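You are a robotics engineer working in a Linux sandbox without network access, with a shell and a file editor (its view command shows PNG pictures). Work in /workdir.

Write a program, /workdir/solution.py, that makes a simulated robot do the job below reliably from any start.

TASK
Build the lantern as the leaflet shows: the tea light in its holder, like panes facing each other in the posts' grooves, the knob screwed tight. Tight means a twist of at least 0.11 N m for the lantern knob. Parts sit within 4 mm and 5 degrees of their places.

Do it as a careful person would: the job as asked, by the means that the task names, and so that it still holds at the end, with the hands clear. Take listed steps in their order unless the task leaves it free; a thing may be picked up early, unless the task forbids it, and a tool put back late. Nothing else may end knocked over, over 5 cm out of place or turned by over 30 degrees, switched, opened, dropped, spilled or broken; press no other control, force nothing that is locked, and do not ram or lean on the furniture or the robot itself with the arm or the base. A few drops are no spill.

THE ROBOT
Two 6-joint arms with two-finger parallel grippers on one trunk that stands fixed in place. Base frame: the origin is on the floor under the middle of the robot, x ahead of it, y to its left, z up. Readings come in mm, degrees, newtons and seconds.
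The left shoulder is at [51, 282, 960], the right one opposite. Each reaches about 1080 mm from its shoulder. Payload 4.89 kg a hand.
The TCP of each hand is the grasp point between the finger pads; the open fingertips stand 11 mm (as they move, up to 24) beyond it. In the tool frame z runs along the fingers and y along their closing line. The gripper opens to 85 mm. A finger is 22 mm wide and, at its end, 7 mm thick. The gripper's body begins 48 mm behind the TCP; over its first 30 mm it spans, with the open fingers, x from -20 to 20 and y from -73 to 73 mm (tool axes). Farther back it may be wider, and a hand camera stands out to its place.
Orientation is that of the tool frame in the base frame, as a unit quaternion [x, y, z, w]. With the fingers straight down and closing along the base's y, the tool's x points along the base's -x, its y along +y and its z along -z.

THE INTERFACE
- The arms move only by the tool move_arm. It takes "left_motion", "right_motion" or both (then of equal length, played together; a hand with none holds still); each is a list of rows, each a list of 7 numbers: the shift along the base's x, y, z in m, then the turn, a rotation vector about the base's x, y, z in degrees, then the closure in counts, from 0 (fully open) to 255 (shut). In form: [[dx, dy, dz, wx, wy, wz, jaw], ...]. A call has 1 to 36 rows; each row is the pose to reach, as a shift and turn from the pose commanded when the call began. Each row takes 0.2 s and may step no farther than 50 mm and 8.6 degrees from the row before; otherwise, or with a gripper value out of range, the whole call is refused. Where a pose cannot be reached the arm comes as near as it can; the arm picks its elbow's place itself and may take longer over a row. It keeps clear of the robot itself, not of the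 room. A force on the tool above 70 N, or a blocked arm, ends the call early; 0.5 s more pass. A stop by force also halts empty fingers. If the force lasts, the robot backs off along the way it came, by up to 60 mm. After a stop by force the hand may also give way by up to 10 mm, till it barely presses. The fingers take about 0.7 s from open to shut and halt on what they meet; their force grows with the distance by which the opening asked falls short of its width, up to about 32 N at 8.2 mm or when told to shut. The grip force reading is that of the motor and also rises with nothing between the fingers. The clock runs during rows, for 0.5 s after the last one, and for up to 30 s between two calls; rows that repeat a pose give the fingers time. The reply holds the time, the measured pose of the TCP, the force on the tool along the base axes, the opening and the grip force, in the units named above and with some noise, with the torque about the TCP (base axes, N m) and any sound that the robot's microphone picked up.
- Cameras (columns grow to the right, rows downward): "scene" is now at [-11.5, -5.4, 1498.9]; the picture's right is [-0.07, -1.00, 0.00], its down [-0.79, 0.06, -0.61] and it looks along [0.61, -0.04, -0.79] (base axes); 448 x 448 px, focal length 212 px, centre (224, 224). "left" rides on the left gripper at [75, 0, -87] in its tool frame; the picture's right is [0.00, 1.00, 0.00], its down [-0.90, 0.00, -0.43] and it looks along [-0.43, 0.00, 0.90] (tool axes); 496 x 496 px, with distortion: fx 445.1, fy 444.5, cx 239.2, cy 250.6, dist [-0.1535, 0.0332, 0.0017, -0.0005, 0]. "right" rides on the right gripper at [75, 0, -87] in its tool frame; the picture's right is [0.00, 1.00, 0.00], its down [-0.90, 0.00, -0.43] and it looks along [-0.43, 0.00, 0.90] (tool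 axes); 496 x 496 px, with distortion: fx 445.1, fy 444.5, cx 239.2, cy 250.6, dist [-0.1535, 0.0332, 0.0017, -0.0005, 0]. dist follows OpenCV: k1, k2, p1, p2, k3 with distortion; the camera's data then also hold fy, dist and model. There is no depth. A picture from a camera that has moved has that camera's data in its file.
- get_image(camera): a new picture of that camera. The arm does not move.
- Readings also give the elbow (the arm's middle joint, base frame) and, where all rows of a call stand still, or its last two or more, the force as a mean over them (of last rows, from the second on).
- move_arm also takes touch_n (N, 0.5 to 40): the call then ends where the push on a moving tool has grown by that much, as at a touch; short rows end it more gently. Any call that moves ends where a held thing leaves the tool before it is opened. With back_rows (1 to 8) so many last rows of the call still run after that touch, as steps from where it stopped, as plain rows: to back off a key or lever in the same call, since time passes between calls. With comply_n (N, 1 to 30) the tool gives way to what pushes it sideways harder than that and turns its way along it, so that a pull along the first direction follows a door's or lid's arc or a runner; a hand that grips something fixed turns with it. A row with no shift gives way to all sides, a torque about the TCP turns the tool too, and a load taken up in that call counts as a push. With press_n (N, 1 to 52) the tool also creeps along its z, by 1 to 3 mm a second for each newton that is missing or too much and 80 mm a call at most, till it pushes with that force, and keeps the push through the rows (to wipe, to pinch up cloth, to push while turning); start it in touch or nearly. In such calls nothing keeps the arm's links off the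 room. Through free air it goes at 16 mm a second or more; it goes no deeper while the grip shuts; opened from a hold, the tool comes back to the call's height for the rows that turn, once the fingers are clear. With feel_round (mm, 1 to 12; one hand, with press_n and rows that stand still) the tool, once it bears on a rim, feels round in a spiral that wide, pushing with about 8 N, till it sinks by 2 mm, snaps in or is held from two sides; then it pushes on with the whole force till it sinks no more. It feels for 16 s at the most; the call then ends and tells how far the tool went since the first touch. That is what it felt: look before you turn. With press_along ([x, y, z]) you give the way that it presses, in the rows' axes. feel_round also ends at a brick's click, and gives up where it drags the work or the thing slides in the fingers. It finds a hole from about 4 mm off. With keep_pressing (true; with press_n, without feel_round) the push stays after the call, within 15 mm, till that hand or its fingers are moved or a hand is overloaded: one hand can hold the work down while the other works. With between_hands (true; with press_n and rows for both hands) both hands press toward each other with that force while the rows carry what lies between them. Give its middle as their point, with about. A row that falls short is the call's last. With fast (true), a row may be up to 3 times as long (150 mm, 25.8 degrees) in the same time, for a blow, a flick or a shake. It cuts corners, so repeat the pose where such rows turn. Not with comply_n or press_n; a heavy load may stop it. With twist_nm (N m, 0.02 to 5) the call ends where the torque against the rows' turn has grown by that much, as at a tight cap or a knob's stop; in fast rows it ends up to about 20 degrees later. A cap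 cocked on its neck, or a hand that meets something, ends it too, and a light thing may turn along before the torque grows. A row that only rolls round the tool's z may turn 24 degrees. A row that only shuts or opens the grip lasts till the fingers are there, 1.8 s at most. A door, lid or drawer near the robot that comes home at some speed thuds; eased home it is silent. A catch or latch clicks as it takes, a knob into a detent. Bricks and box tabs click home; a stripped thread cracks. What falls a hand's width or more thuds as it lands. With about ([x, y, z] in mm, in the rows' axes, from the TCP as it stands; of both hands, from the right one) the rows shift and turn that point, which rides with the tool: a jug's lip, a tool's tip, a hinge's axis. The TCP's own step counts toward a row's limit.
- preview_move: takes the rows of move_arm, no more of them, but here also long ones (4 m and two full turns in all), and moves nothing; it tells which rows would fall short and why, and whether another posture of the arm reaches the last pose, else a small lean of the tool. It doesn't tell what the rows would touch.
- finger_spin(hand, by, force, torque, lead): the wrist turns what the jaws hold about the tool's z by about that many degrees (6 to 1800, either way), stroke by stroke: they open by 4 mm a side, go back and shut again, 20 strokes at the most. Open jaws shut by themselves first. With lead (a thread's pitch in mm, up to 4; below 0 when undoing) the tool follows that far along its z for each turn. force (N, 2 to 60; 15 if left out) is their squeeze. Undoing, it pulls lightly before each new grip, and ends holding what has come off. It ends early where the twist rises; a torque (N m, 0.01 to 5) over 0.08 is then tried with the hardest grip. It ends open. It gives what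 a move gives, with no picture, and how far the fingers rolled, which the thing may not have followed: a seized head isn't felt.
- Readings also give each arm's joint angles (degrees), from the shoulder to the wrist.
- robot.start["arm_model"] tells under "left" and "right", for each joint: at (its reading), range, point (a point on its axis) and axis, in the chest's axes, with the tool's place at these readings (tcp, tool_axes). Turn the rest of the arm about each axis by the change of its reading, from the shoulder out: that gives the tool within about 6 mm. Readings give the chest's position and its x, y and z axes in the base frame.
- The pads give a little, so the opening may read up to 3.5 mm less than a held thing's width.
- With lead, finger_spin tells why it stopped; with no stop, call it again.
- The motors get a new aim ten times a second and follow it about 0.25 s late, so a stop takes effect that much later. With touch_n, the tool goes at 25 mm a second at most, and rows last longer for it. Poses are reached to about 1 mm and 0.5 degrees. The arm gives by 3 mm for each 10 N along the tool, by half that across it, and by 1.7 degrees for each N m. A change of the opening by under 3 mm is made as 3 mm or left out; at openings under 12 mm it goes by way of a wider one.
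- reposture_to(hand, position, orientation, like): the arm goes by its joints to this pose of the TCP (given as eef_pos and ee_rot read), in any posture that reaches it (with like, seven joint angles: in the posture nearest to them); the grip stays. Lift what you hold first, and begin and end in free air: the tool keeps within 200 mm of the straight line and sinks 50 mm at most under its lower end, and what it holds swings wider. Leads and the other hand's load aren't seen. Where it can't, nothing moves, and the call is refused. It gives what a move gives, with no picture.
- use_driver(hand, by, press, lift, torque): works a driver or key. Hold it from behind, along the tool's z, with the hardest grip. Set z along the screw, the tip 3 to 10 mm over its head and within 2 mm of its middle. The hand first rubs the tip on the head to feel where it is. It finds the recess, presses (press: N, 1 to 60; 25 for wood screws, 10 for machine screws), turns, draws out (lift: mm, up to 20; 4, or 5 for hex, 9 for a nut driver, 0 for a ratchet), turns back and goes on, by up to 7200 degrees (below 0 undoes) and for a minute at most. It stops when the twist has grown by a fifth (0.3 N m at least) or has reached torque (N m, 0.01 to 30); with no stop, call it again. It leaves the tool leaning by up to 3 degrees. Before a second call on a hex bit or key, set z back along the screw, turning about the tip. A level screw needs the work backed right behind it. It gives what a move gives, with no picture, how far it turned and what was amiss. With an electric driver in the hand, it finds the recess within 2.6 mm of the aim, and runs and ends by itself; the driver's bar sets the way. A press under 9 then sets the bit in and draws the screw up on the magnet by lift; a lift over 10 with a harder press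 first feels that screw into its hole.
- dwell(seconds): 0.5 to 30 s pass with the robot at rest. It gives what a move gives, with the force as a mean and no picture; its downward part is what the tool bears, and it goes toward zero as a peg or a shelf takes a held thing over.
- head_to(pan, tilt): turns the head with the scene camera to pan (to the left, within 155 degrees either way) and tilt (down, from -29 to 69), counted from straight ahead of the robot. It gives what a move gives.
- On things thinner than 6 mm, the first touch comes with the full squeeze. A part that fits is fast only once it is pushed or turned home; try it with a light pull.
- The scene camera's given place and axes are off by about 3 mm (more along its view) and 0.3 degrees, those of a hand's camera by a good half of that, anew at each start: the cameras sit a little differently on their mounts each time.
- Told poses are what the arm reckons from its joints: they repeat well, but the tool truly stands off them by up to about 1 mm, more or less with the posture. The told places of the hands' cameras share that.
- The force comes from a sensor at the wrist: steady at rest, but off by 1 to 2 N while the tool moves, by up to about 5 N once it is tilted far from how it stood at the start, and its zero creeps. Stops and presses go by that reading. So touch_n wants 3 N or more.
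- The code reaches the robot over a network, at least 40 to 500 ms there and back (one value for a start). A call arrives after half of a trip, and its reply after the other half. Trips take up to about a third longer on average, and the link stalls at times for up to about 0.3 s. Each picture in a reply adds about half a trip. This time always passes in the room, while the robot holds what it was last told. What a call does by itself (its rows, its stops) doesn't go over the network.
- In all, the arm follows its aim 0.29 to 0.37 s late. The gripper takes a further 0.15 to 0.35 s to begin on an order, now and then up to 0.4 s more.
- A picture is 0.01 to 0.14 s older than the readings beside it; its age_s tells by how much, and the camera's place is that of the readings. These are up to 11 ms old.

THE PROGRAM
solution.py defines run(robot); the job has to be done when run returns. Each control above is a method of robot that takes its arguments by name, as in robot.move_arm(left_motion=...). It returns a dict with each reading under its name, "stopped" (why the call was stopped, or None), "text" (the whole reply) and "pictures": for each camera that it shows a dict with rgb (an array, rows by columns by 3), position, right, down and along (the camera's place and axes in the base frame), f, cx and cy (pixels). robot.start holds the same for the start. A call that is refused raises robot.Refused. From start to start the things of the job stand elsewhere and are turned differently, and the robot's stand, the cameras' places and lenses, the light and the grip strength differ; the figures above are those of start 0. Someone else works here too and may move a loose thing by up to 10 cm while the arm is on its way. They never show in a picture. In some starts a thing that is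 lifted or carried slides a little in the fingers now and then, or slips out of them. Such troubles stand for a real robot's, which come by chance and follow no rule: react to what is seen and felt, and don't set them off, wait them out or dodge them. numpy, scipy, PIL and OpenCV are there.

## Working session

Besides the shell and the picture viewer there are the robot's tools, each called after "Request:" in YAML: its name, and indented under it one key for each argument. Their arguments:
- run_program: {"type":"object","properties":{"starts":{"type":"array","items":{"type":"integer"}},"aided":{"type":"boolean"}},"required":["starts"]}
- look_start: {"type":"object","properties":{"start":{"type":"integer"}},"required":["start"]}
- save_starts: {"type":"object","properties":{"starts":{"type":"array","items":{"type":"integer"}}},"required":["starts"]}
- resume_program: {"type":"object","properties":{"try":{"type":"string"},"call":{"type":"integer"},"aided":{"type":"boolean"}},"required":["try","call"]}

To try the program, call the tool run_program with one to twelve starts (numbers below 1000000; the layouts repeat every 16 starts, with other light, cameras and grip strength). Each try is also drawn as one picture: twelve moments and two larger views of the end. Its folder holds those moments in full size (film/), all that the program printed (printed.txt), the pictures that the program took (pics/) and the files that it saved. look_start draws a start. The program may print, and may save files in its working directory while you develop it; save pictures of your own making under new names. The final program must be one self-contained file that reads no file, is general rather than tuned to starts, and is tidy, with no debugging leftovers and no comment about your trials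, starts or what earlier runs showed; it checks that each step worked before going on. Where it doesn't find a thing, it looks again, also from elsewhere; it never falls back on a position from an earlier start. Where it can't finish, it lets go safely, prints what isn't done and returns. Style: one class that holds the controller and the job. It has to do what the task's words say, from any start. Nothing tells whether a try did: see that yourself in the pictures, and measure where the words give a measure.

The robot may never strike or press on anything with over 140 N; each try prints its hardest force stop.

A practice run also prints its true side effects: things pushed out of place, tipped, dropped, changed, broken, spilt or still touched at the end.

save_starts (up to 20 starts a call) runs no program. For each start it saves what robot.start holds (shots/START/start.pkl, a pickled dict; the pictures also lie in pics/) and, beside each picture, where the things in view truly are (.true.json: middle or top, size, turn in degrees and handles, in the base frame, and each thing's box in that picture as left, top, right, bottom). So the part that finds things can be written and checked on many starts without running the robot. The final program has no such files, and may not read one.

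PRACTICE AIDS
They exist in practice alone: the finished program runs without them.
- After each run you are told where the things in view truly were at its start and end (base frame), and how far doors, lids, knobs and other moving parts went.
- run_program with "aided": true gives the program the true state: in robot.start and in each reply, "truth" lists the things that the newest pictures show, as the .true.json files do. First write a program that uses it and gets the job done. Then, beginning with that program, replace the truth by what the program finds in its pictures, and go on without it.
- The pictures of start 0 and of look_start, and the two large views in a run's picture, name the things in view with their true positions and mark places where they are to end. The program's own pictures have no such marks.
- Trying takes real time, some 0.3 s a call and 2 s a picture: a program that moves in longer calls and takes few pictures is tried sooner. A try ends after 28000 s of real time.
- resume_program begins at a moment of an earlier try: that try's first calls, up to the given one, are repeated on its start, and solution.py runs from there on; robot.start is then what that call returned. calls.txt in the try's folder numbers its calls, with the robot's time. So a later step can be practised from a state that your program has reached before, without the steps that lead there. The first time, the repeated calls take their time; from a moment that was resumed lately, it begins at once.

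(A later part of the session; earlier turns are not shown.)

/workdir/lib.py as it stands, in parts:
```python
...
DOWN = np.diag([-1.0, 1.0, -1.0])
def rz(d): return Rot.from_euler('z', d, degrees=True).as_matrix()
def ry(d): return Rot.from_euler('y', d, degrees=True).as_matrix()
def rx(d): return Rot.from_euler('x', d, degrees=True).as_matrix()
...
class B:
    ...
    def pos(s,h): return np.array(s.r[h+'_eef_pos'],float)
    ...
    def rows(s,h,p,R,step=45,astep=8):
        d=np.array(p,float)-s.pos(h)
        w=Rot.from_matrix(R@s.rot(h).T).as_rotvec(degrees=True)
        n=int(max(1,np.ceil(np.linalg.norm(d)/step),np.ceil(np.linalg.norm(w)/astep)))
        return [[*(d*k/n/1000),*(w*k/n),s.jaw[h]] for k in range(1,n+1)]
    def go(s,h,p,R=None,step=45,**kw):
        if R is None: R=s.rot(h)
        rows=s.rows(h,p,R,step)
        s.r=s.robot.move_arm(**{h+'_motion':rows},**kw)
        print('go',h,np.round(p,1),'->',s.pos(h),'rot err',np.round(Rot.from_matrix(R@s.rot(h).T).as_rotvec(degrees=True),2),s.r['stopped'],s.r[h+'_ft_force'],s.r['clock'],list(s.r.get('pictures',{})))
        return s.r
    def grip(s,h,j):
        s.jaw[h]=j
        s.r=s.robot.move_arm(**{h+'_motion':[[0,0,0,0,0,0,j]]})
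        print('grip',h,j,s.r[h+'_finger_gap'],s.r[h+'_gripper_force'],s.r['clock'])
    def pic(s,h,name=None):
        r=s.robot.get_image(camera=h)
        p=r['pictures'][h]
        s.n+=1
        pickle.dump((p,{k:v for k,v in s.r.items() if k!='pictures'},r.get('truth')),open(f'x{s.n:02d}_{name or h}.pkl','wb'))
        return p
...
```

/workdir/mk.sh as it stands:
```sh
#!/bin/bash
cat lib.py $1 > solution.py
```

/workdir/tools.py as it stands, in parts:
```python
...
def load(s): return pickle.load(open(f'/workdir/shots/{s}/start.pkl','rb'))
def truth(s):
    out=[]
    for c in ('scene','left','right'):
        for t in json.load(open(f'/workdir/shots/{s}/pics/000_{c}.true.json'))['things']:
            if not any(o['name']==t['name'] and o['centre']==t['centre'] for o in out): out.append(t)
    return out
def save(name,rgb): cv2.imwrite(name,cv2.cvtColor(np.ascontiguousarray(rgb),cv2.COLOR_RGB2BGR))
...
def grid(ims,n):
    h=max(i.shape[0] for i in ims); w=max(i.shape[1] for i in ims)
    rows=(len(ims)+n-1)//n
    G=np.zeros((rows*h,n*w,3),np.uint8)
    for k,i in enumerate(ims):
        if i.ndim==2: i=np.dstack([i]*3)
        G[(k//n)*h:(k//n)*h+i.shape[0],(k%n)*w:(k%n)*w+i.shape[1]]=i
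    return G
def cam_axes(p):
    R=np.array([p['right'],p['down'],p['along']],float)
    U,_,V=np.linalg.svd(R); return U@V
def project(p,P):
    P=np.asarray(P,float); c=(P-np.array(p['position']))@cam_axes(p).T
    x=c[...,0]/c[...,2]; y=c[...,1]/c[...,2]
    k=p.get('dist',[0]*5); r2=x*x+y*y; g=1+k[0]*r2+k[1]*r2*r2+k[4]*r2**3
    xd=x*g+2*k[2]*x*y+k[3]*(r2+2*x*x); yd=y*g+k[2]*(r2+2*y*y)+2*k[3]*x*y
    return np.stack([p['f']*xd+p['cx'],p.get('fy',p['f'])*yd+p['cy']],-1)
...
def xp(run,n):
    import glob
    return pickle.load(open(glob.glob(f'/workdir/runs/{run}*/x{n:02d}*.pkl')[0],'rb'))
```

View /workdir/tmp/a.png

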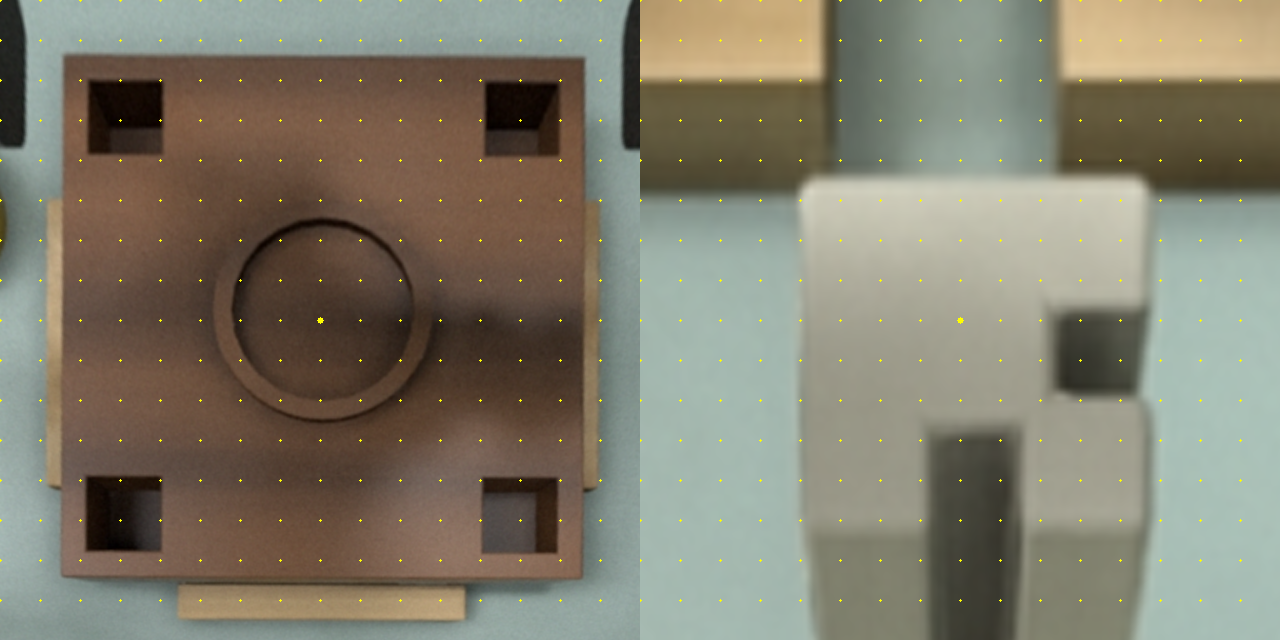

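```bash
cd /workdir; python3 -c "
from tools import *
from scipy.spatial.transform import Rotation as Rot
np.set_printoptions(suppress=True,precision=3,linewidth=170)
for s in range(0,16,3):
    d=load(s)
    for h in ('left','right'):
        p=d['pictures'][h]; R=Rot.from_quat(d[h+'_ee_rot']).as_matrix()
        m=d['arm_model'][h]; P=np.array(m['point']); A=np.array(m['axis'])
        print(s,h,R.T@(p['position']-np.array(d[h+'_eef_pos'])),(cam_axes(p)@R)[2],(cam_axes(p)@R)[0],p['f'],p['cx'],p['cy'],p['dist'][:2])
        if s<4: print('    ',P[0],[(round((P[i]-P[0])@A[1],1)) for i in (1,3,4,5,6)],np.linalg.norm(np.cross(P[3]-P[1],A[1])).round(1),np.linalg.norm(np.cross(P[4]-P[3],A[1])).round(1),np.linalg.norm(P[6]-P[5]).round(1),((P[6]-P[5])@A[5]).round(1),np.linalg.norm(np.cross(np.array(m['tcp'])-P[5],A[5])).round(1))
"
cat > e2.py <<'EOF'
def run(robot):
    b=B(robot)
    b.go('left',[600,300,1100],DOWN)
    b.go('right',[620,-150,1000],DOWN)
    for j in (0,75,125,172,200,246):
        b.grip('right',j)
        b.go('right',[620,-150,805],DOWN)
        b.go('right',[620,-150,770],DOWN,step=2,touch_n=3)
        print('TOUCH',j,b.r['right_finger_gap'],b.pos('right'),b.r['right_ft_force'],b.r['text'][-300:] if j==0 else '')
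        b.r=robot.dwell(seconds=0.5); print('  after',b.pos('right'),b.r['right_ft_force'])
        b.go('right',[620,-150,805],DOWN)
    b.grip('right',0)
    b.go('right',[620,-150,1030],DOWN)
    RL=rz(-90)@ry(-64.5)@DOWN
    b.go('left',[620,150,1150],RL)
    b.pic('left','grip_side')
    b.go('right',[620,-150,1030],rz(90)@DOWN)
    for j in (0,125,246):
        b.grip('right',j); b.pic('left','grip_front')
    b.go('right',[620,-150,1030],DOWN)
    b.grip('right',110)
    # frame
    b.go('right',[657,-303,900],DOWN)
    b.go('right',[657,-303,796],DOWN)
    b.grip('right',255); b.pic('right','frame_held')
    b.go('right',[657,-303,1000],DOWN); b.pic('right','frame_held')
    b.go('right',[620,-60,1200],rx(45)@DOWN)
    b.pic('left','frame_under')
    b.go('right',[620,-30,1200],rx(80)@DOWN)
    b.pic('left','frame_under')
    b.go('right',[657,-303,1000],DOWN)
    b.go('right',[657,-303,810],DOWN)
    b.go('right',[657,-303,790],DOWN,step=2,touch_n=4)
    b.grip('right',110)
    b.go('right',[657,-303,950],DOWN)
    b.grip('right',80)
    b.go('right',[825,-355,950],DOWN)
    b.pic('right','roof')
    b.go('right',[825,-355,836],DOWN)
    b.grip('right',255); b.pic('right','roof_held')
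    b.go('right',[825,-355,1000],DOWN); b.pic('right','roof_held')
    b.go('right',[620,-60,1150],DOWN)
    b.pic('left','roof_side')
    b.go('right',[620,-60,1200],rx(60)@DOWN)
    b.pic('left','roof_under')
    b.go('right',[825,-355,1000],DOWN)
    b.go('right',[825,-355,850],DOWN)
    b.go('right',[825,-355,825],DOWN,step=2,touch_n=4)
    b.grip('right',80)
    b.go('right',[825,-355,950],DOWN)
    b.go('right',[922,-235,950],DOWN)
    b.go('right',[922,-235,795],DOWN)
    b.grip('right',255); b.pic('right','knob_held')
    b.go('right',[922,-235,950],DOWN)
    b.go('right',[620,20,1160],DOWN)
    b.pic('left','knob_side')
    b.go('right',[620,40,1170],rx(70)@DOWN)
    b.pic('left','knob_under')
EOF
./mk.sh e2.py
```

```text
0 left [ 75.346  -0.751 -88.202] [-0.429  0.001  0.904] [ 0.002  1.    -0.   ] 445.1 239.2 250.6 [-0.153  0.033]
     [ 60. 420.   0.] [np.float64(-138.0), np.float64(-7.0), np.float64(-7.0), np.float64(-134.0), np.float64(-134.0)] 425.0 392.0 141.4 100.1 242.1
0 right [ 74.799  -0.45  -87.3  ] [-0.43   0.002  0.903] [ 0.002  1.    -0.001] 445.1 239.2 250.6 [-0.153  0.033]
     [  60. -420.    0.] [np.float64(138.0), np.float64(7.0), np.float64(7.0), np.float64(134.0), np.float64(134.0)] 424.9 392.1 141.4 -100.0 242.0
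3 left [ 74.899   0.45  -88.1  ] [-0.431 -0.     0.902] [-0.001  1.     0.   ] 445.1 239.2 250.6 [-0.153  0.033]
     [ 60. 420.   0.] [np.float64(-138.0), np.float64(-7.0), np.float64(-7.0), np.float64(-134.0), np.float64(-134.0)] 425.0 392.0 141.4 100.0 242.0
3 right [ 75.5   0.4 -87.4] [-0.431 -0.001  0.902] [0.001 1.    0.001] 445.1 239.2 250.6 [-0.153  0.033]
     [  60. -420.    0.] [np.float64(138.0), np.float64(7.0), np.float64(7.0), np.float64(134.0), np.float64(134.0)] 425.0 392.1 141.4 -100.0 242.1
6 left [ 75.278   0.926 -88.248] [-0.432  0.002  0.902] [ 0.002  1.    -0.001] 445.1 239.2 250.6 [-0.153  0.033]
6 right [ 75.7  -0.1 -87.3] [-0.432  0.001  0.902] [ 0.002  1.    -0.001] 445.1 239.2 250.6 [-0.153  0.033]
9 left [ 74.4   0.8 -88.4] [-0.43   0.001  0.903] [ 0.001  1.    -0.001] 445.1 239.2 250.6 [-0.153  0.033]
9 right [ 75.7   0.8 -87.7] [-0.431  0.002  0.902] [ 0.002  1.    -0.001] 445.1 239.2 250.6 [-0.153  0.033]
12 left [ 74.3  -0.2 -88. ] [-0.431 -0.     0.902] [-0.  1.  0.] 445.1 239.2 250.6 [-0.153  0.033]
12 right [ 74.525   1.    -87.549] [-0.43   0.     0.903] [-0.001  1.    -0.001] 445.1 239.2 250.6 [-0.153  0.033]
15 left [ 75.3   0.4 -88. ] [-0.431  0.002  0.902] [ 0.001  1.    -0.002] 445.1 239.2 250.6 [-0.153  0.033]
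15 right [ 75.7  -0.1 -87.4] [-0.431  0.002  0.902] [ 0.     1.    -0.002] 445.1 239.2 250.6 [-0.153  0.033]
```

Request:
run_program:
  starts: [12]

```text
start 12: the program ran to its end; ended at 145 s after 86 calls; force stops 0; side effects: lantern knob is still touched; picture: runs/003_start12/film.png
truly, at the start (base frame, mm): tea light holder middle [665.0, -235.0, 776.0], turned -90.0 degrees; battery tea light middle [745.0, -235.0, 790.0], turned -90.0 degrees; lantern post middle [655.0, 55.0, 836.0], turned 0.0 degrees; lantern post middle [655.0, 110.0, 836.0], turned -90.0 degrees; lantern post middle [655.0, 165.0, 836.0], turned 180.0 degrees; lantern post middle [655.0, 220.0, 836.0], turned -90.0 degrees; berry pane middle [766.0, 235.0, 821.0], turned -90.0 degrees; blue flower pane middle [766.0, 100.0, 821.0], turned -90.0 degrees; berry pane middle [826.0, 100.0, 821.0], turned -90.0 degrees; blue flower pane middle [826.0, 235.0, 821.0], turned -90.0 degrees; lantern top frame middle [657.0, -355.0, 777.0], turned -90.0 degrees; lantern roof middle [825.0, -355.0, 803.0], turned -90.0 degrees; lantern knob middle [922.0, -235.0, 774.0], turned -112.0 degrees; lantern base middle [730.0, -100.0, 783.0], turned -90.0 degrees; lantern work board middle [735.0, -100.0, 775.0], turned -90.0 degrees
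truly, at the end (base frame, mm): tea light holder middle [665.0, -235.0, 776.0], turned -90.0 degrees; battery tea light middle [745.0, -235.0, 790.0], turned -90.0 degrees; lantern post middle [655.0, 55.0, 836.0], turned 0.0 degrees; lantern post middle [655.0, 110.0, 836.0], turned -90.0 degrees; lantern post middle [655.0, 165.0, 836.0], turned 180.0 degrees; lantern post middle [655.0, 220.0, 836.0], turned -90.0 degrees; berry pane middle [768.0, 235.0, 821.0], turned -90.0 degrees; blue flower pane middle [768.0, 100.0, 821.0], turned -90.0 degrees; berry pane middle [828.0, 100.0, 821.0], turned -90.0 degrees; blue flower pane middle [828.0, 235.0, 821.0], turned -90.0 degrees; lantern top frame middle [658.0, -355.0, 777.0], turned -89.0 degrees; lantern roof middle [808.0, -371.0, 803.0], turned -90.0 degrees; lantern knob middle [620.0, 61.0, 1163.0], turned -139.0 degrees; lantern base middle [730.0, -100.0, 783.0], turned -90.0 degrees; lantern work board middle [735.0, -100.0, 775.0], turned -90.0 degrees
truly, parts that move: drying box door turns from 0 (shut) to 110 (open) degrees: 0 at the start, 0 to 0 on the way, 0 at the end; drying box knob turns from -35 (shut) to 35 (open) degrees: -35 at the start, -35 to -35 on the way, -35 at the end
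[-0.46 -0.23  0.34] None [-0.8, -0.3, -0.7] 95.1 []
go right [ 657 -303  810] -> [ 657.  -302.5  809.6] rot err [0.11 0.11 0.11] None [-0.3, -0.5, -0.7] 97.1 []
go right [ 657 -303  790] -> [ 657.3 -303.2  795.2] rot err [ 0.23  0.   -0.46] stopped in row 10 (right hand): the force on the tool changed by as much as was asked; the commanded pose now lies on the row's line, as far along as the tool got [-0.7, 0.4, 1.6] 99.9 []
grip right 110 48.4 0.0 101.7
go right [ 657 -303  950] -> [ 657.1 -303.   950. ] rot err [0.23 0.23 0.11] None [-0.5, 0.0, -0.3] 103.6 []
grip right 80 58.3 0.1 105.2
go right [ 825 -355  950] -> [ 824.8 -355.   950.6] rot err [-0.34 -0.46  0.  ] None [0.0, -0.4, -0.8] 107.0 []
go right [ 825 -355  836] -> [ 826.3 -357.3  844.2] rot err [1.15 0.46 0.11] None [-1.1, -4.0, 15.9] 109.1 []
grip right 255 0.0 17.1 111.2
go right [ 825 -355 1000] -> [ 823.5 -356.2  939. ] rot err [-0.23  0.23  0.11] stopped in row 3 (right hand): the held thing left the tool; the commanded pose is now the measured one [-0.4, -0.5, -0.5] 113.1 []
go right [ 620  -60 1150] -> [ 619.1  -59.8 1149.8] rot err [-0.11  0.11  0.11] None [-0.5, -0.4, -0.5] 116.6 []
go right [ 620  -60 1200] -> [ 620.9  -60.4 1200.6] rot err [ 0.1   0.21 -0.14] None [0.2, -2.3, -2.0] 119.7 []
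go right [ 825 -355 1000] -> [ 824.3 -354.3 1000.5] rot err [-0.23 -0.11 -0.11] None [-1.2, -0.3, 0.4] 123.2 []
go right [ 825 -355  850] -> [ 825.4 -355.8  850.9] rot err [0.   0.11 0.  ] None [0.2, -0.9, 3.4] 125.0 []
go right [ 825 -355  825] -> [ 825.4 -355.8  850.9] rot err [ 0.    0.   -0.11] stopped in row 3 (right hand): the force on the tool changed by as much as was asked; the commanded pose now lies on the row's line, as far along as the tool got [-0.3, -0.4, 1.2] 126.4 []
grip right 80 58.0 0.1 128.2
go right [ 825 -355  950] -> [ 824.8 -354.7  950. ] rot err [0.23 0.11 0.  ] None [-0.4, 0.1, -0.3] 129.8 []
go right [ 922 -235  950] -> [ 921.9 -234.5  949.5] rot err [-0.23 -0.11  0.  ] None [0.3, 0.0, -0.6] 131.7 []
go right [ 922 -235  795] -> [ 922.5 -235.7  795.8] rot err [-0.34 -0.11  0.  ] None [0.1, 0.1, 0.7] 133.6 []
grip right 255 27.9 27.0 135.4
go right [ 922 -235  950] -> [ 921.5 -234.6  950. ] rot err [-0.11 -0.11  0.  ] None [-0.3, -0.6, -0.4] 137.8 []
go right [ 620   20 1160] -> [ 620.2   19.6 1160.1] rot err [0.34 0.23 0.11] None [-0.1, -0.4, -1.0] 140.8 []
go right [ 620   40 1170] -> [ 620.1   40.  1170.5] rot err [ 0.11  0.07 -0.09] None [1.5, -2.5, -2.6] 144.0 []
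```

```bash
cd /workdir; grep -A1 -E "TOUCH|after" runs/003_start12/printed.txt | grep -vE "^go|^--|^grip" | cut -c1-200; grep "grip right 255" runs/003_start12/printed.txt; ls runs/003_start12/*.pkl | xargs -n1 basename | tr '\n' ' '; python3 -c "
from tools import *
ims=[xp('003',n)[0]['rgb'][::-1,::-1] for n in range(1,17)]
save('tmp/a.png',grid(ims[:8],4)); save('tmp/b.png',grid([ims[i] for i in (8,9,13,14,15)],3))
"
```

```text
TOUCH 0 85.2 [ 619.7 -149.9  779.9] [0.3, -0.5, 0.8]  -180.0]
chest position: [-0.0, -0.0, 960.1]
  after [ 619.7 -149.9  779.9] [-0.1, -0.6, 0.5]
TOUCH 75 60.5 [ 620.4 -150.5  787.8] [-0.1, -0.3, 1.0] 
  after [ 620.4 -150.5  787.8] [-0.1, -0.5, 0.6]
TOUCH 125 43.1 [ 620.1 -149.9  791.1] [0.1, -0.5, 1.7] 
  after [ 620.1 -150.   791.1] [0.1, -0.4, 0.5]
TOUCH 172 27.3 [ 620.2 -150.3  793.1] [0.3, 0.0, 1.2] 
  after [ 620.2 -150.3  793.1] [0.4, 0.1, 0.4]
TOUCH 200 18.3 [ 620.  -150.1  793.2] [-0.1, -0.3, 1.2] 
  after [ 620.  -150.1  793.2] [-0.2, -0.2, 0.6]
TOUCH 246 2.5 [ 619.9 -150.1  793.2] [0.0, 0.0, 0.7] 
  after [ 620.  -150.1  793.2] [-0.3, 0.1, 0.6]
grip right 255 27.9 27.2 83.4
grip right 255 0.0 17.1 111.2
grip right 255 27.9 27.0 135.4
x01_grip_side.pkl x02_grip_front.pkl x03_grip_front.pkl x04_grip_front.pkl x05_frame_held.pkl x06_frame_held.pkl x07_frame_under.pkl x08_frame_under.pkl x09_roof.pkl x10_roof_held.pkl x11_roof_held.pkl x12_roof_side.pkl x13_roof_under.pkl x14_knob_held.pkl x15_knob_side.pkl x16_knob_under.pkl 
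```

View /workdir/tmp/a.png

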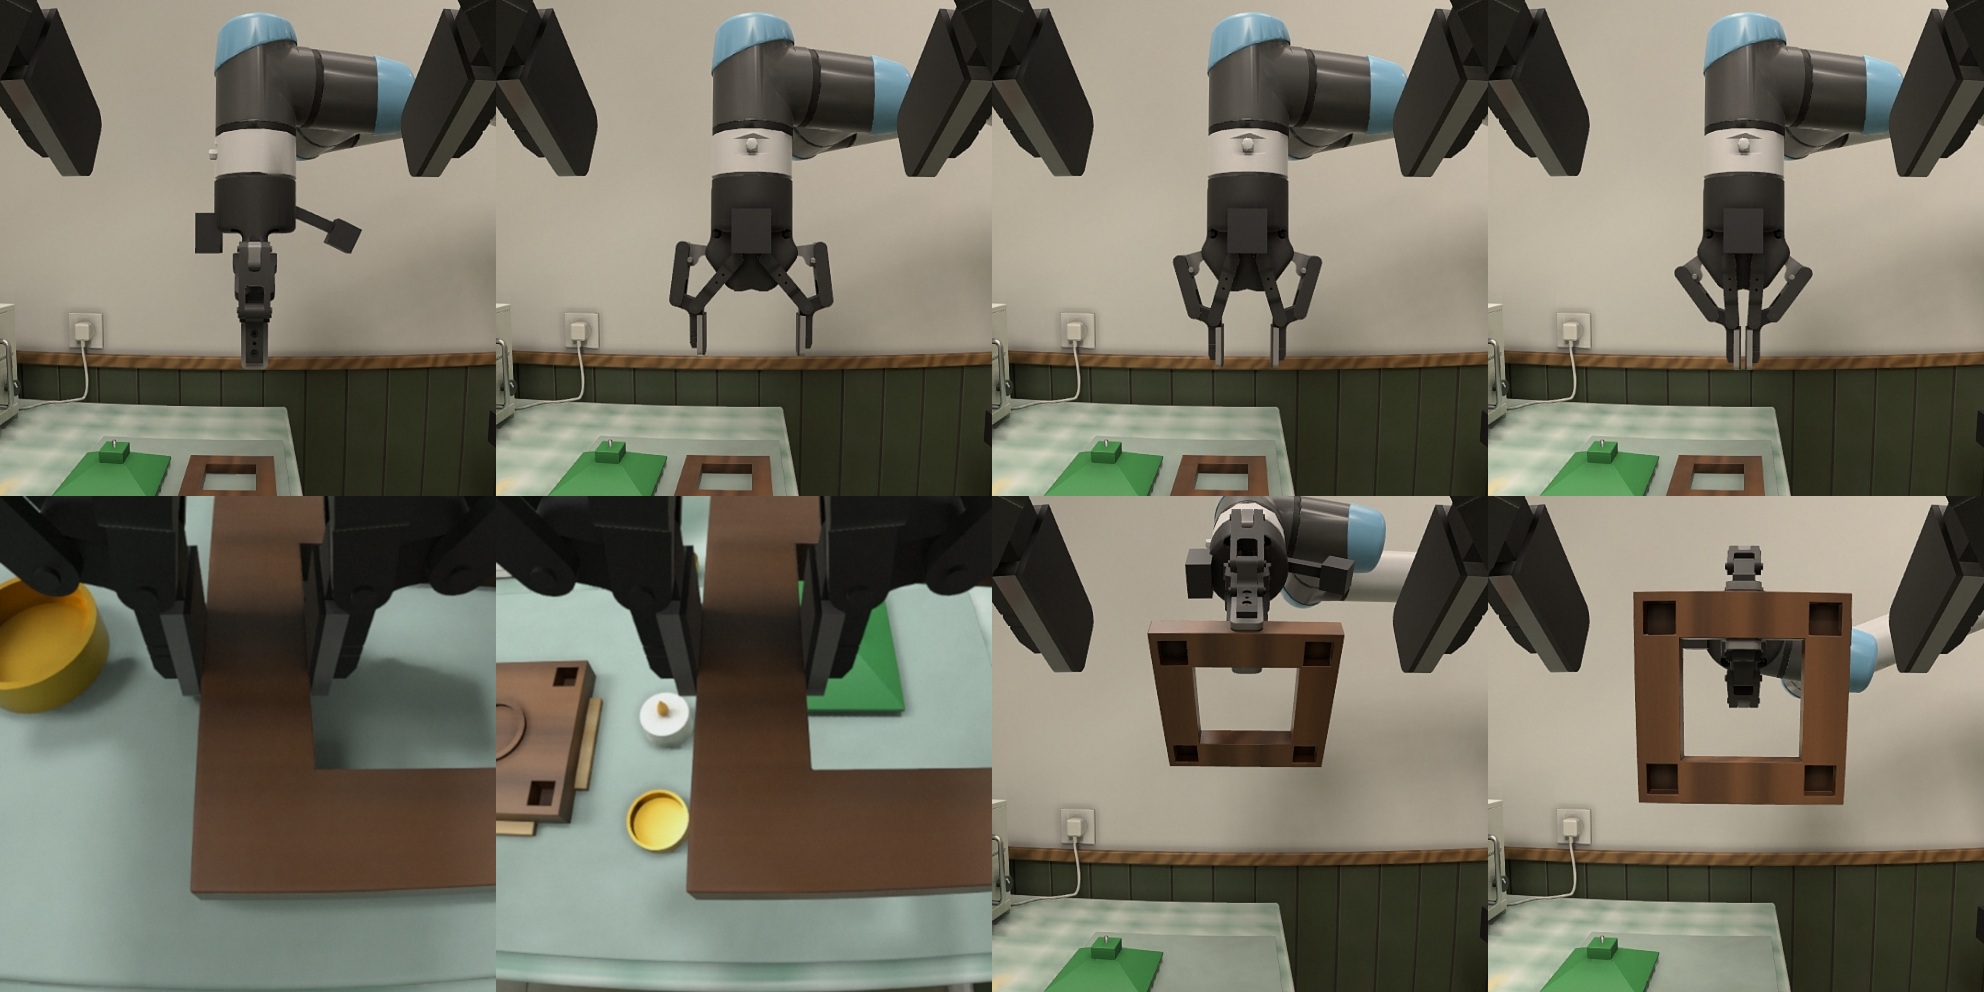

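View /workdir/tmp/b.png

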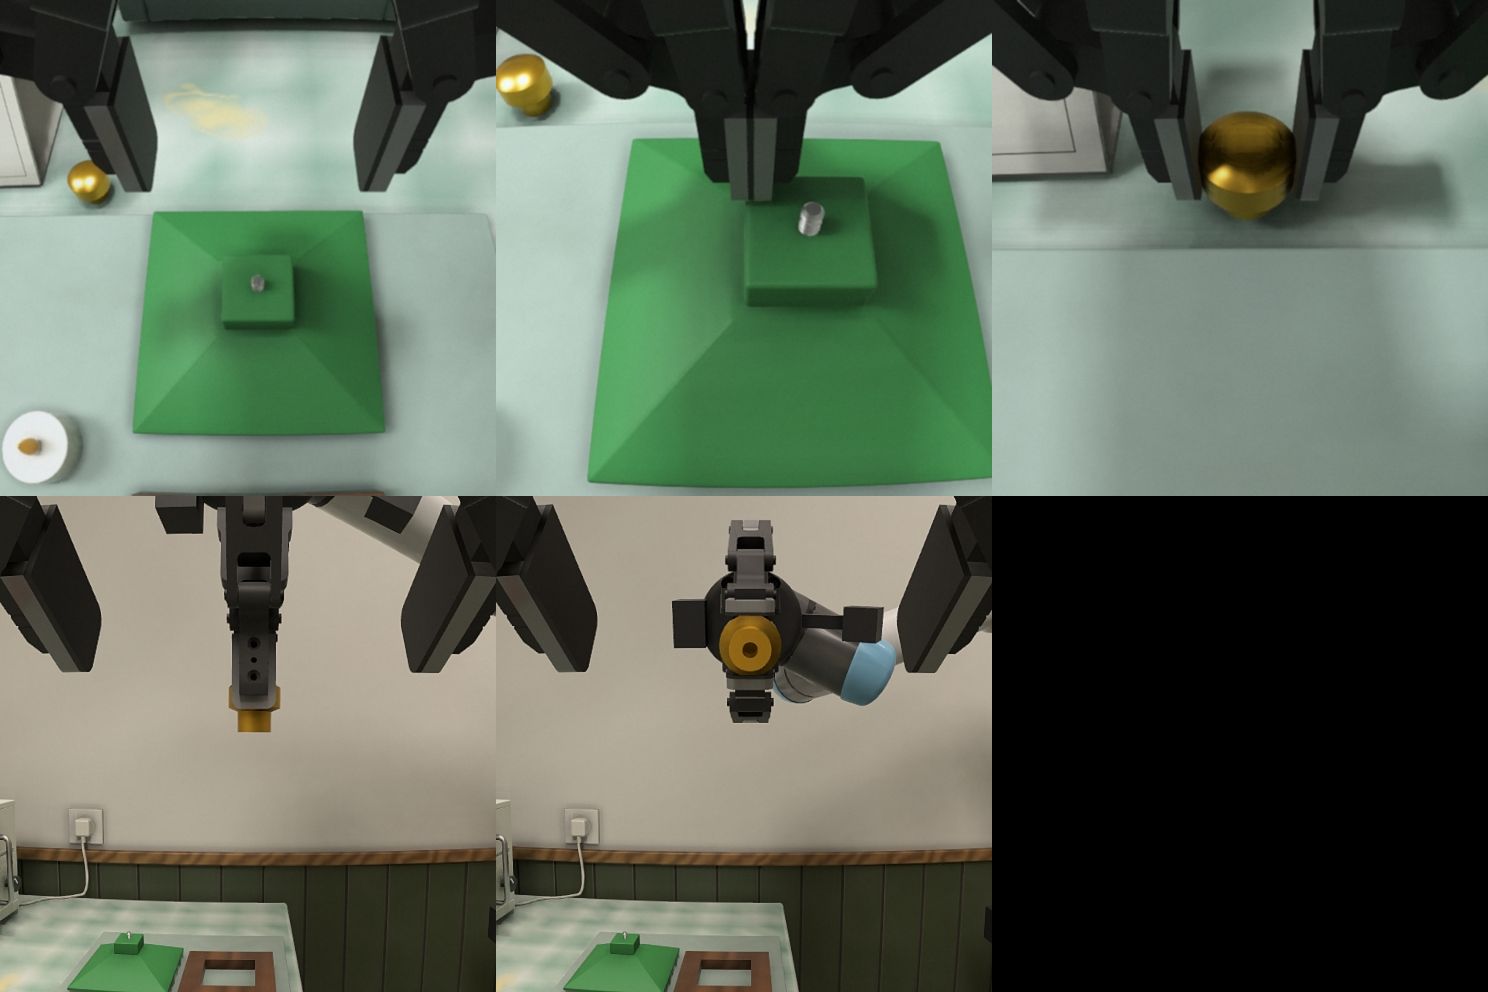

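```bash
cd /workdir; cat >> tools.py <<'EOF'
from scipy.spatial.transform import Rotation as Rot
np.set_printoptions(suppress=True,precision=2,linewidth=170)
def plane_view(p,o,ax,ay,rx,ry,res,tick=10):
    u=np.arange(rx[0],rx[1],res)+res/2; v=np.arange(ry[0],ry[1],res)+res/2
    U,V=np.meshgrid(u,v)
    uv=project(p,o+U[...,None]*ax+V[...,None]*ay).astype(np.float32)
    im=cv2.remap(p['rgb'],uv[...,0],uv[...,1],cv2.INTER_CUBIC)
    im=(255*(im/255.)**.6).astype(np.uint8)
    for a in np.arange(np.ceil(rx[0]/tick)*tick,rx[1],tick):
        for b in np.arange(np.ceil(ry[0]/tick)*tick,ry[1],tick):
            big=(a%(5*tick)==0 and b%(5*tick)==0)
            cv2.circle(im,(int((a-rx[0])/res),int((b-ry[0])/res)),3 if (a==0 and b==0) else (2 if big else 0),(255,0,0),-1)
    return im
def toolpose(r,h): return np.array(r[h+'_eef_pos']),Rot.from_quat(r[h+'_ee_rot']).as_matrix()
EOF
python3 -c "
from tools import *
ims=[]
p,r,_=xp('003',1); t,R=toolpose(r,'right'); ims.append(plane_view(p,t,R[:,0],R[:,2],(-70,110),(-200,30),.4))
for n in (2,3,4):
    p,r,_=xp('003',n); t,R=toolpose(r,'right'); ims.append(plane_view(p,t,R[:,1],R[:,2],(-90,90),(-200,30),.4))
p,r,_=xp('003',15); t,R=toolpose(r,'right'); a=plane_view(p,t,R[:,0],R[:,2],(-22,22),(-5,45),.1,2)
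p,r,_=xp('003',8); t,R=toolpose(r,'right'); b=plane_view(p,t+27*R[:,2]-52*R[:,1],R[:,0],R[:,1],(-70,70),(-5,70),.15,2)
G=grid(ims,4); B=np.zeros((500,G.shape[1],3),np.uint8); B[:a.shape[0],:a.shape[1]]=a; B[:b.shape[0],450:450+b.shape[1]]=b
save('tmp/a.png',np.vstack([G,B]))
"
```

```text
(no output)
```

View /workdir/tmp/a.png

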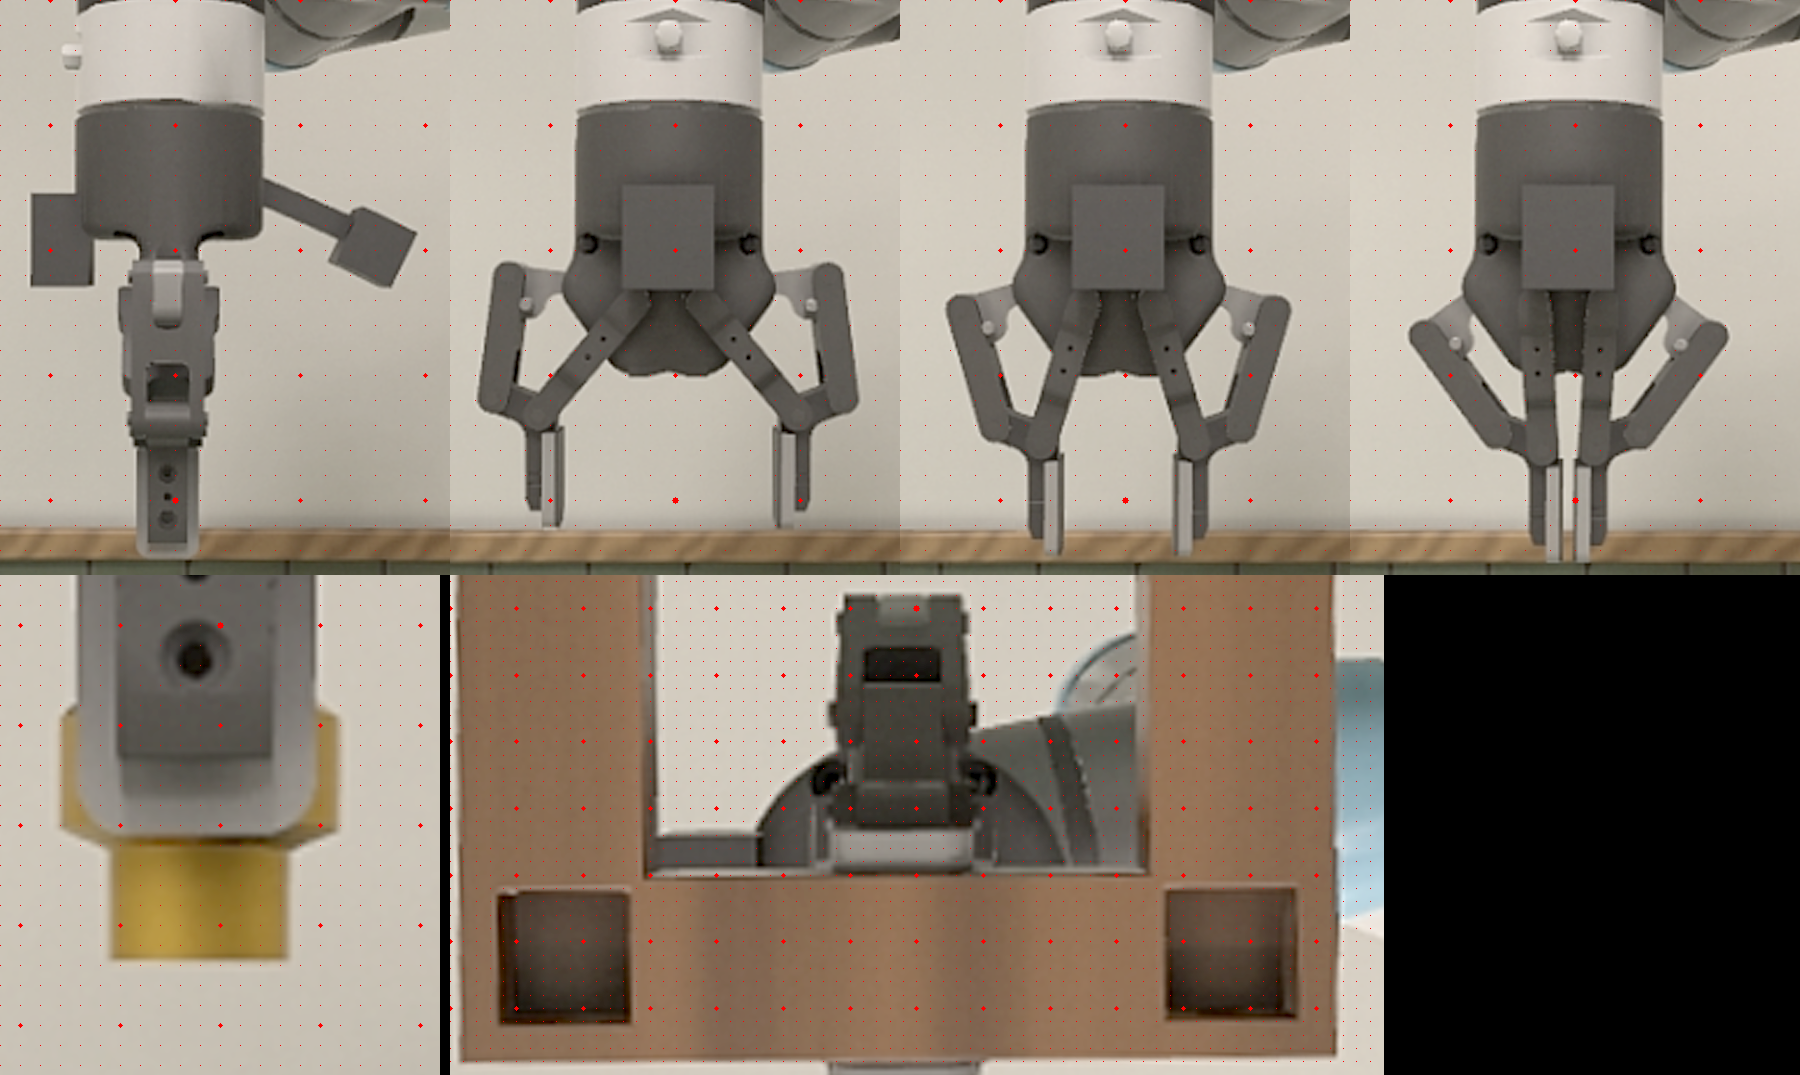

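```bash
cd /workdir; cat > reach.py <<'EOF'
from tools import *
from lib import rz,ry,DOWN
import itertools
def ik(h,p,R):
    s=1 if h=='right' else -1
    W=np.array(p)-242*R[:,2]-np.array([60,-420*s,960])
    d=np.hypot(*W[:2]); psi=np.arctan2(W[1],W[0])-s*np.arcsin(134/d)
    f=np.array([np.cos(psi),np.sin(psi),0]); n=np.array([-f[1],f[0],0])
    a=np.cross(R[:,2],n); a/=np.linalg.norm(a)
    V=W-100*a
    r=np.hypot(V@f,V[2])
    q6=np.degrees(np.arctan2(np.cross(-a,R[:,0])@R[:,2],-a@R[:,0]))
    return r,q6
print(ik('right',[525.5,-194.9,1055.5],DOWN),ik('left',[580.7,251.8,1092.9],DOWN))
for bx,by in [(730,-100),(780,-100),(780,0),(830,-150),(830,-200),(680,0),(730,-150)]:
    print('BASE',bx,by)
    for (dx,dy,col) in [(36,200,'b'),(96,200,'r'),(36,335,'r'),(96,335,'b')]:
        out=[]
        for (sx,sy) in [(-50,0),(50,0),(0,50),(0,-50)]:
            best={}
            for h in ('left','right'):
              for lean in (0,15,25,35,45):
                for y0 in (90,-90):
                  for y1 in ((90,-90) if sx else (0,180)):
                    R0=rz(y0)@ry(-lean)@DOWN; R1=rz(y1)@ry(-lean)@DOWN
                    r=max(ik(h,[bx+dx,by+dy,z],R0)[0] for z in (880,920))
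                    r=max(r,ik(h,[bx+sx,by+sy,1030],R1)[0])
                    if r<808 and h not in best: best[h]=lean
            out.append(' '.join(f'{k[0]}{v}' for k,v in best.items()).ljust(8))
        print('  pane',col,dx,dy,' | '.join(out))
    for dy,yaw in [(155,0),(210,-90),(265,180),(320,-90)]:
        out=[]
        for sx,sy,ty in [(-50,-50,0),(50,-50,90),(50,50,180),(-50,50,-90)]:
            best={}
            for h in ('left','right'):
              for lean in (0,15,25,35,45):
                for y0 in (0,90,-90,180):
                    R0=rz(y0)@ry(-lean)@DOWN; R1=rz(ty-yaw)@R0
                    r=max(ik(h,[bx-75,by+dy,z],R0)[0] for z in (900,1050))
                    r=max(r,ik(h,[bx+sx,by+sy,960],R1)[0])
                    if r<808 and h not in best: best[h]=lean
            out.append(' '.join(f'{k[0]}{v}' for k,v in best.items()).ljust(8))
        print('  post',dy,' | '.join(out))
for s in range(16):
    T={t['name']:t for t in truth(s)}
    print(s,[(n.split()[-1],int(ik('right',np.array(T[n]['centre'])+[0,0,60],DOWN)[0])) for n in ('lantern knob','lantern roof','battery tea light','tea light holder') if n in T],T['lantern roof']['tilt'],int(ik('right',np.array(T['lantern base']['centre'])+[0,0,230],DOWN)[0]), (np.array(T['lantern leaflet']['centre'])-T['lantern base']['centre'],T['lantern leaflet']['yaw'],T['lantern leaflet']['size']) if 'lantern leaflet' in T else '')
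EOF
python3 reach.py
```

```text
(np.float64(522.9050860968255), np.float64(10.787019823762108)) (np.float64(570.8830258120765), np.float64(-3.7267236969301103))
BASE 730 -100
  pane b 36 200 l0 r0    | l15 r0   | l0 r0    | l15 r0  
  pane r 96 200 l0 r15   | l15 r15  | l0 r15   | l15 r15 
  pane r 36 335 l0 r25   | l15 r25  | l0 r25   | l15 r25 
  pane b 96 335 l0       | l15      | l0       | l15     
  post 155 l0 r0    | l15 r0   | l0 r0    | l0 r0   
  post 210 l0 r0    | l15 r0   | l0 r0    | l0 r0   
  post 265 l0 r0    | l15 r0   | l0 r0    | l0 r0   
  post 320 l0 r15   | l15 r15  | l0 r15   | l0 r15  
BASE 780 -100
  pane b 36 200 l0 r15   | l35 r15  | l15 r15  | l25 r15 
  pane r 96 200 l0 r35   | l35 r35  | l15 r35  | l25 r35 
  pane r 36 335 l0 r45   | l35 r45  | l15 r45  | l25 r45 
  pane b 96 335 l0       | l35      | l15      | l25     
  post 155 l0 r0    | l25 r0   | l15 r0   | l0 r0   
  post 210 l0 r0    | l25 r0   | l15 r0   | l0 r0   
  post 265 l0 r15   | l25 r15  | l15 r15  | l0 r15  
  post 320 l0 r25   | l25 r25  | l15 r25  | l0 r25  
BASE 780 0
  pane b 36 200 l0 r35   | l15 r35  | l0 r35   | l15 r35 
  pane r 96 200 l0       | l15      | l0       | l15     
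  pane r 36 335 l0       | l15      | l0       | l15     
  pane b 96 335 l0       | l15      | l0       | l15     
  post 155 l0 r15   | l15 r15  | l0       | l0 r15  
  post 210 l0 r25   | l15      | l0 r25   | l0 r25  
  post 265 l0 r35   | l15 r35  | l0 r35   | l0 r35  
  post 320 l0       | l15      | l0 r45   | l0 r45  
BASE 830 -150
  pane b 36 200 l25 r25  | r25      | l25 r25  | l45 r25 
  pane r 96 200 l35      |          | l35      | l45     
  pane r 36 335 l25      |          | l25      | l45     
  pane b 96 335 l25      |          | l25      | l45     
  post 155 l25 r0   | r0       | r0       | l15 r0  
  post 210 l25 r0   | r0       | l25 r0   | l15 r0  
  post 265 l25 r15  | r15      | l25 r15  | l15 r15 
  post 320 l25 r25  | r25      | l25 r25  | l15 r25 
BASE 830 -200
  pane b 36 200 l35 r15  | r15      | l35 r15  | r15     
  pane r 96 200 l45 r45  | r45      | l45 r45  | r45     
  pane r 36 335 l35 r45  | r45      | l35 r45  | r45     
  pane b 96 335 l35      |          | l35      |         
  post 155 l35 r0   | r0       | r0       | l15 r0  
  post 210 l35 r0   | r0       | r0       | l15 r0  
  post 265 r15      | r15      | l35 r15  | l15 r15 
  post 320 l35 r15  | r15      | l35 r15  | l15 r15 
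BASE 680 0
  pane b 36 200 l0 r15   | l0 r15   | l0 r15   | l0 r15  
  pane r 96 200 l0 r25   | l0 r25   | l0 r25   | l0 r25  
  pane r 36 335 l0 r35   | l0 r35   | l0 r35   | l0 r35  
  pane b 96 335 l0       | l0       | l0       | l0      
  post 155 l0 r0    | l0 r0    | l0 r0    | l0 r0   
  post 210 l0 r0    | l0 r0    | l0 r0    | l0 r0   
  post 265 l0 r15   | l0 r15   | l0 r15   | l0 r15  
  post 320 l0 r25   | l0 r25   | l0 r25   | l0 r25  
BASE 730 -150
  pane b 36 200 l0 r0    | l25 r0   | l0 r0    | l25 r0  
  pane r 96 200 l0 r15   | l25 r15  | l0 r15   | l25 r15 
  pane r 36 335 l0 r15   | l25 r15  | l0 r15   | l25 r15 
  pane b 96 335 l0 r35   | l25 r35  | l0 r35   | l25 r35 
  post 155 l0 r0    | l25 r0   | l15 r0   | l0 r0   
  post 210 l0 r0    | l25 r0   | l15 r0   | l0 r0   
  post 265 l0 r0    | l25 r0   | l15 r0   | l0 r0   
  post 320 l0 r0    | l25 r0   | l15 r0   | l0 r0   
0 [('knob', 731), ('roof', 757), ('light', 611), ('holder', 726)] 10 695 
1 [('knob', 817), ('roof', 769), ('light', 690), ('holder', 608)] 0 749 
2 [('knob', 792), ('roof', 721), ('light', 659), ('holder', 579)] 0 737 
3 [('knob', 729), ('roof', 776), ('light', 599), ('holder', 655)] 6 677 
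4 [('knob', 768), ('roof', 699), ('light', 601), ('holder', 522)] 0 701 
5 [('knob', 720), ('roof', 622), ('light', 563), ('holder', 484)] 0 654 
6 [('knob', 830), ('roof', 800), ('light', 659), ('holder', 579)] 12 737 
7 [('knob', 874), ('roof', 815), ('light', 811), ('holder', 658)] 0 780 
8 [('knob', 836), ('roof', 833), ('light', 697), ('holder', 609)] 0 764 
9 [('knob', 729), ('roof', 730), ('light', 578), ('holder', 667)] 10 677 
10 [('knob', 796), ('roof', 726), ('light', 614), ('holder', 594)] 0 758 
11 [('roof', 740), ('light', 580), ('holder', 531)] 0 695 
12 [('knob', 780), ('roof', 671), ('light', 611), ('holder', 531)] 0 695 
13 [('knob', 835), ('roof', 820), ('light', 863), ('holder', 613)] 11 780 
14 [('knob', 750), ('roof', 810), ('light', 611), ('holder', 556)] 1 695 
15 [('knob', 770), ('roof', 748), ('light', 611), ('holder', 585)] 0 695 
```

```bash
cd /workdir; cat > e3.py <<'EOF'
def both(b,pl,pr,Rl,Rr):
    rl=b.rows('left',pl,Rl); rr=b.rows('right',pr,Rr)
    n=max(len(rl),len(rr)); rl+=[rl[-1]]*(n-len(rl)); rr+=[rr[-1]]*(n-len(rr))
    b.r=b.robot.move_arm(left_motion=rl,right_motion=rr)
    if b.r['stopped']: print(b.r['stopped'])
def run(robot):
    b=B(robot)
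    R=ry(10)@DOWN
    for yl,yr in ((360,-120),(200,-290),(40,-460)):
        both(b,[650,yl,1130],[650,yr,1130],R,R)
        b.pic('left'); b.pic('right')
EOF
./mk.sh e3.py
```

```text
(no output)
```

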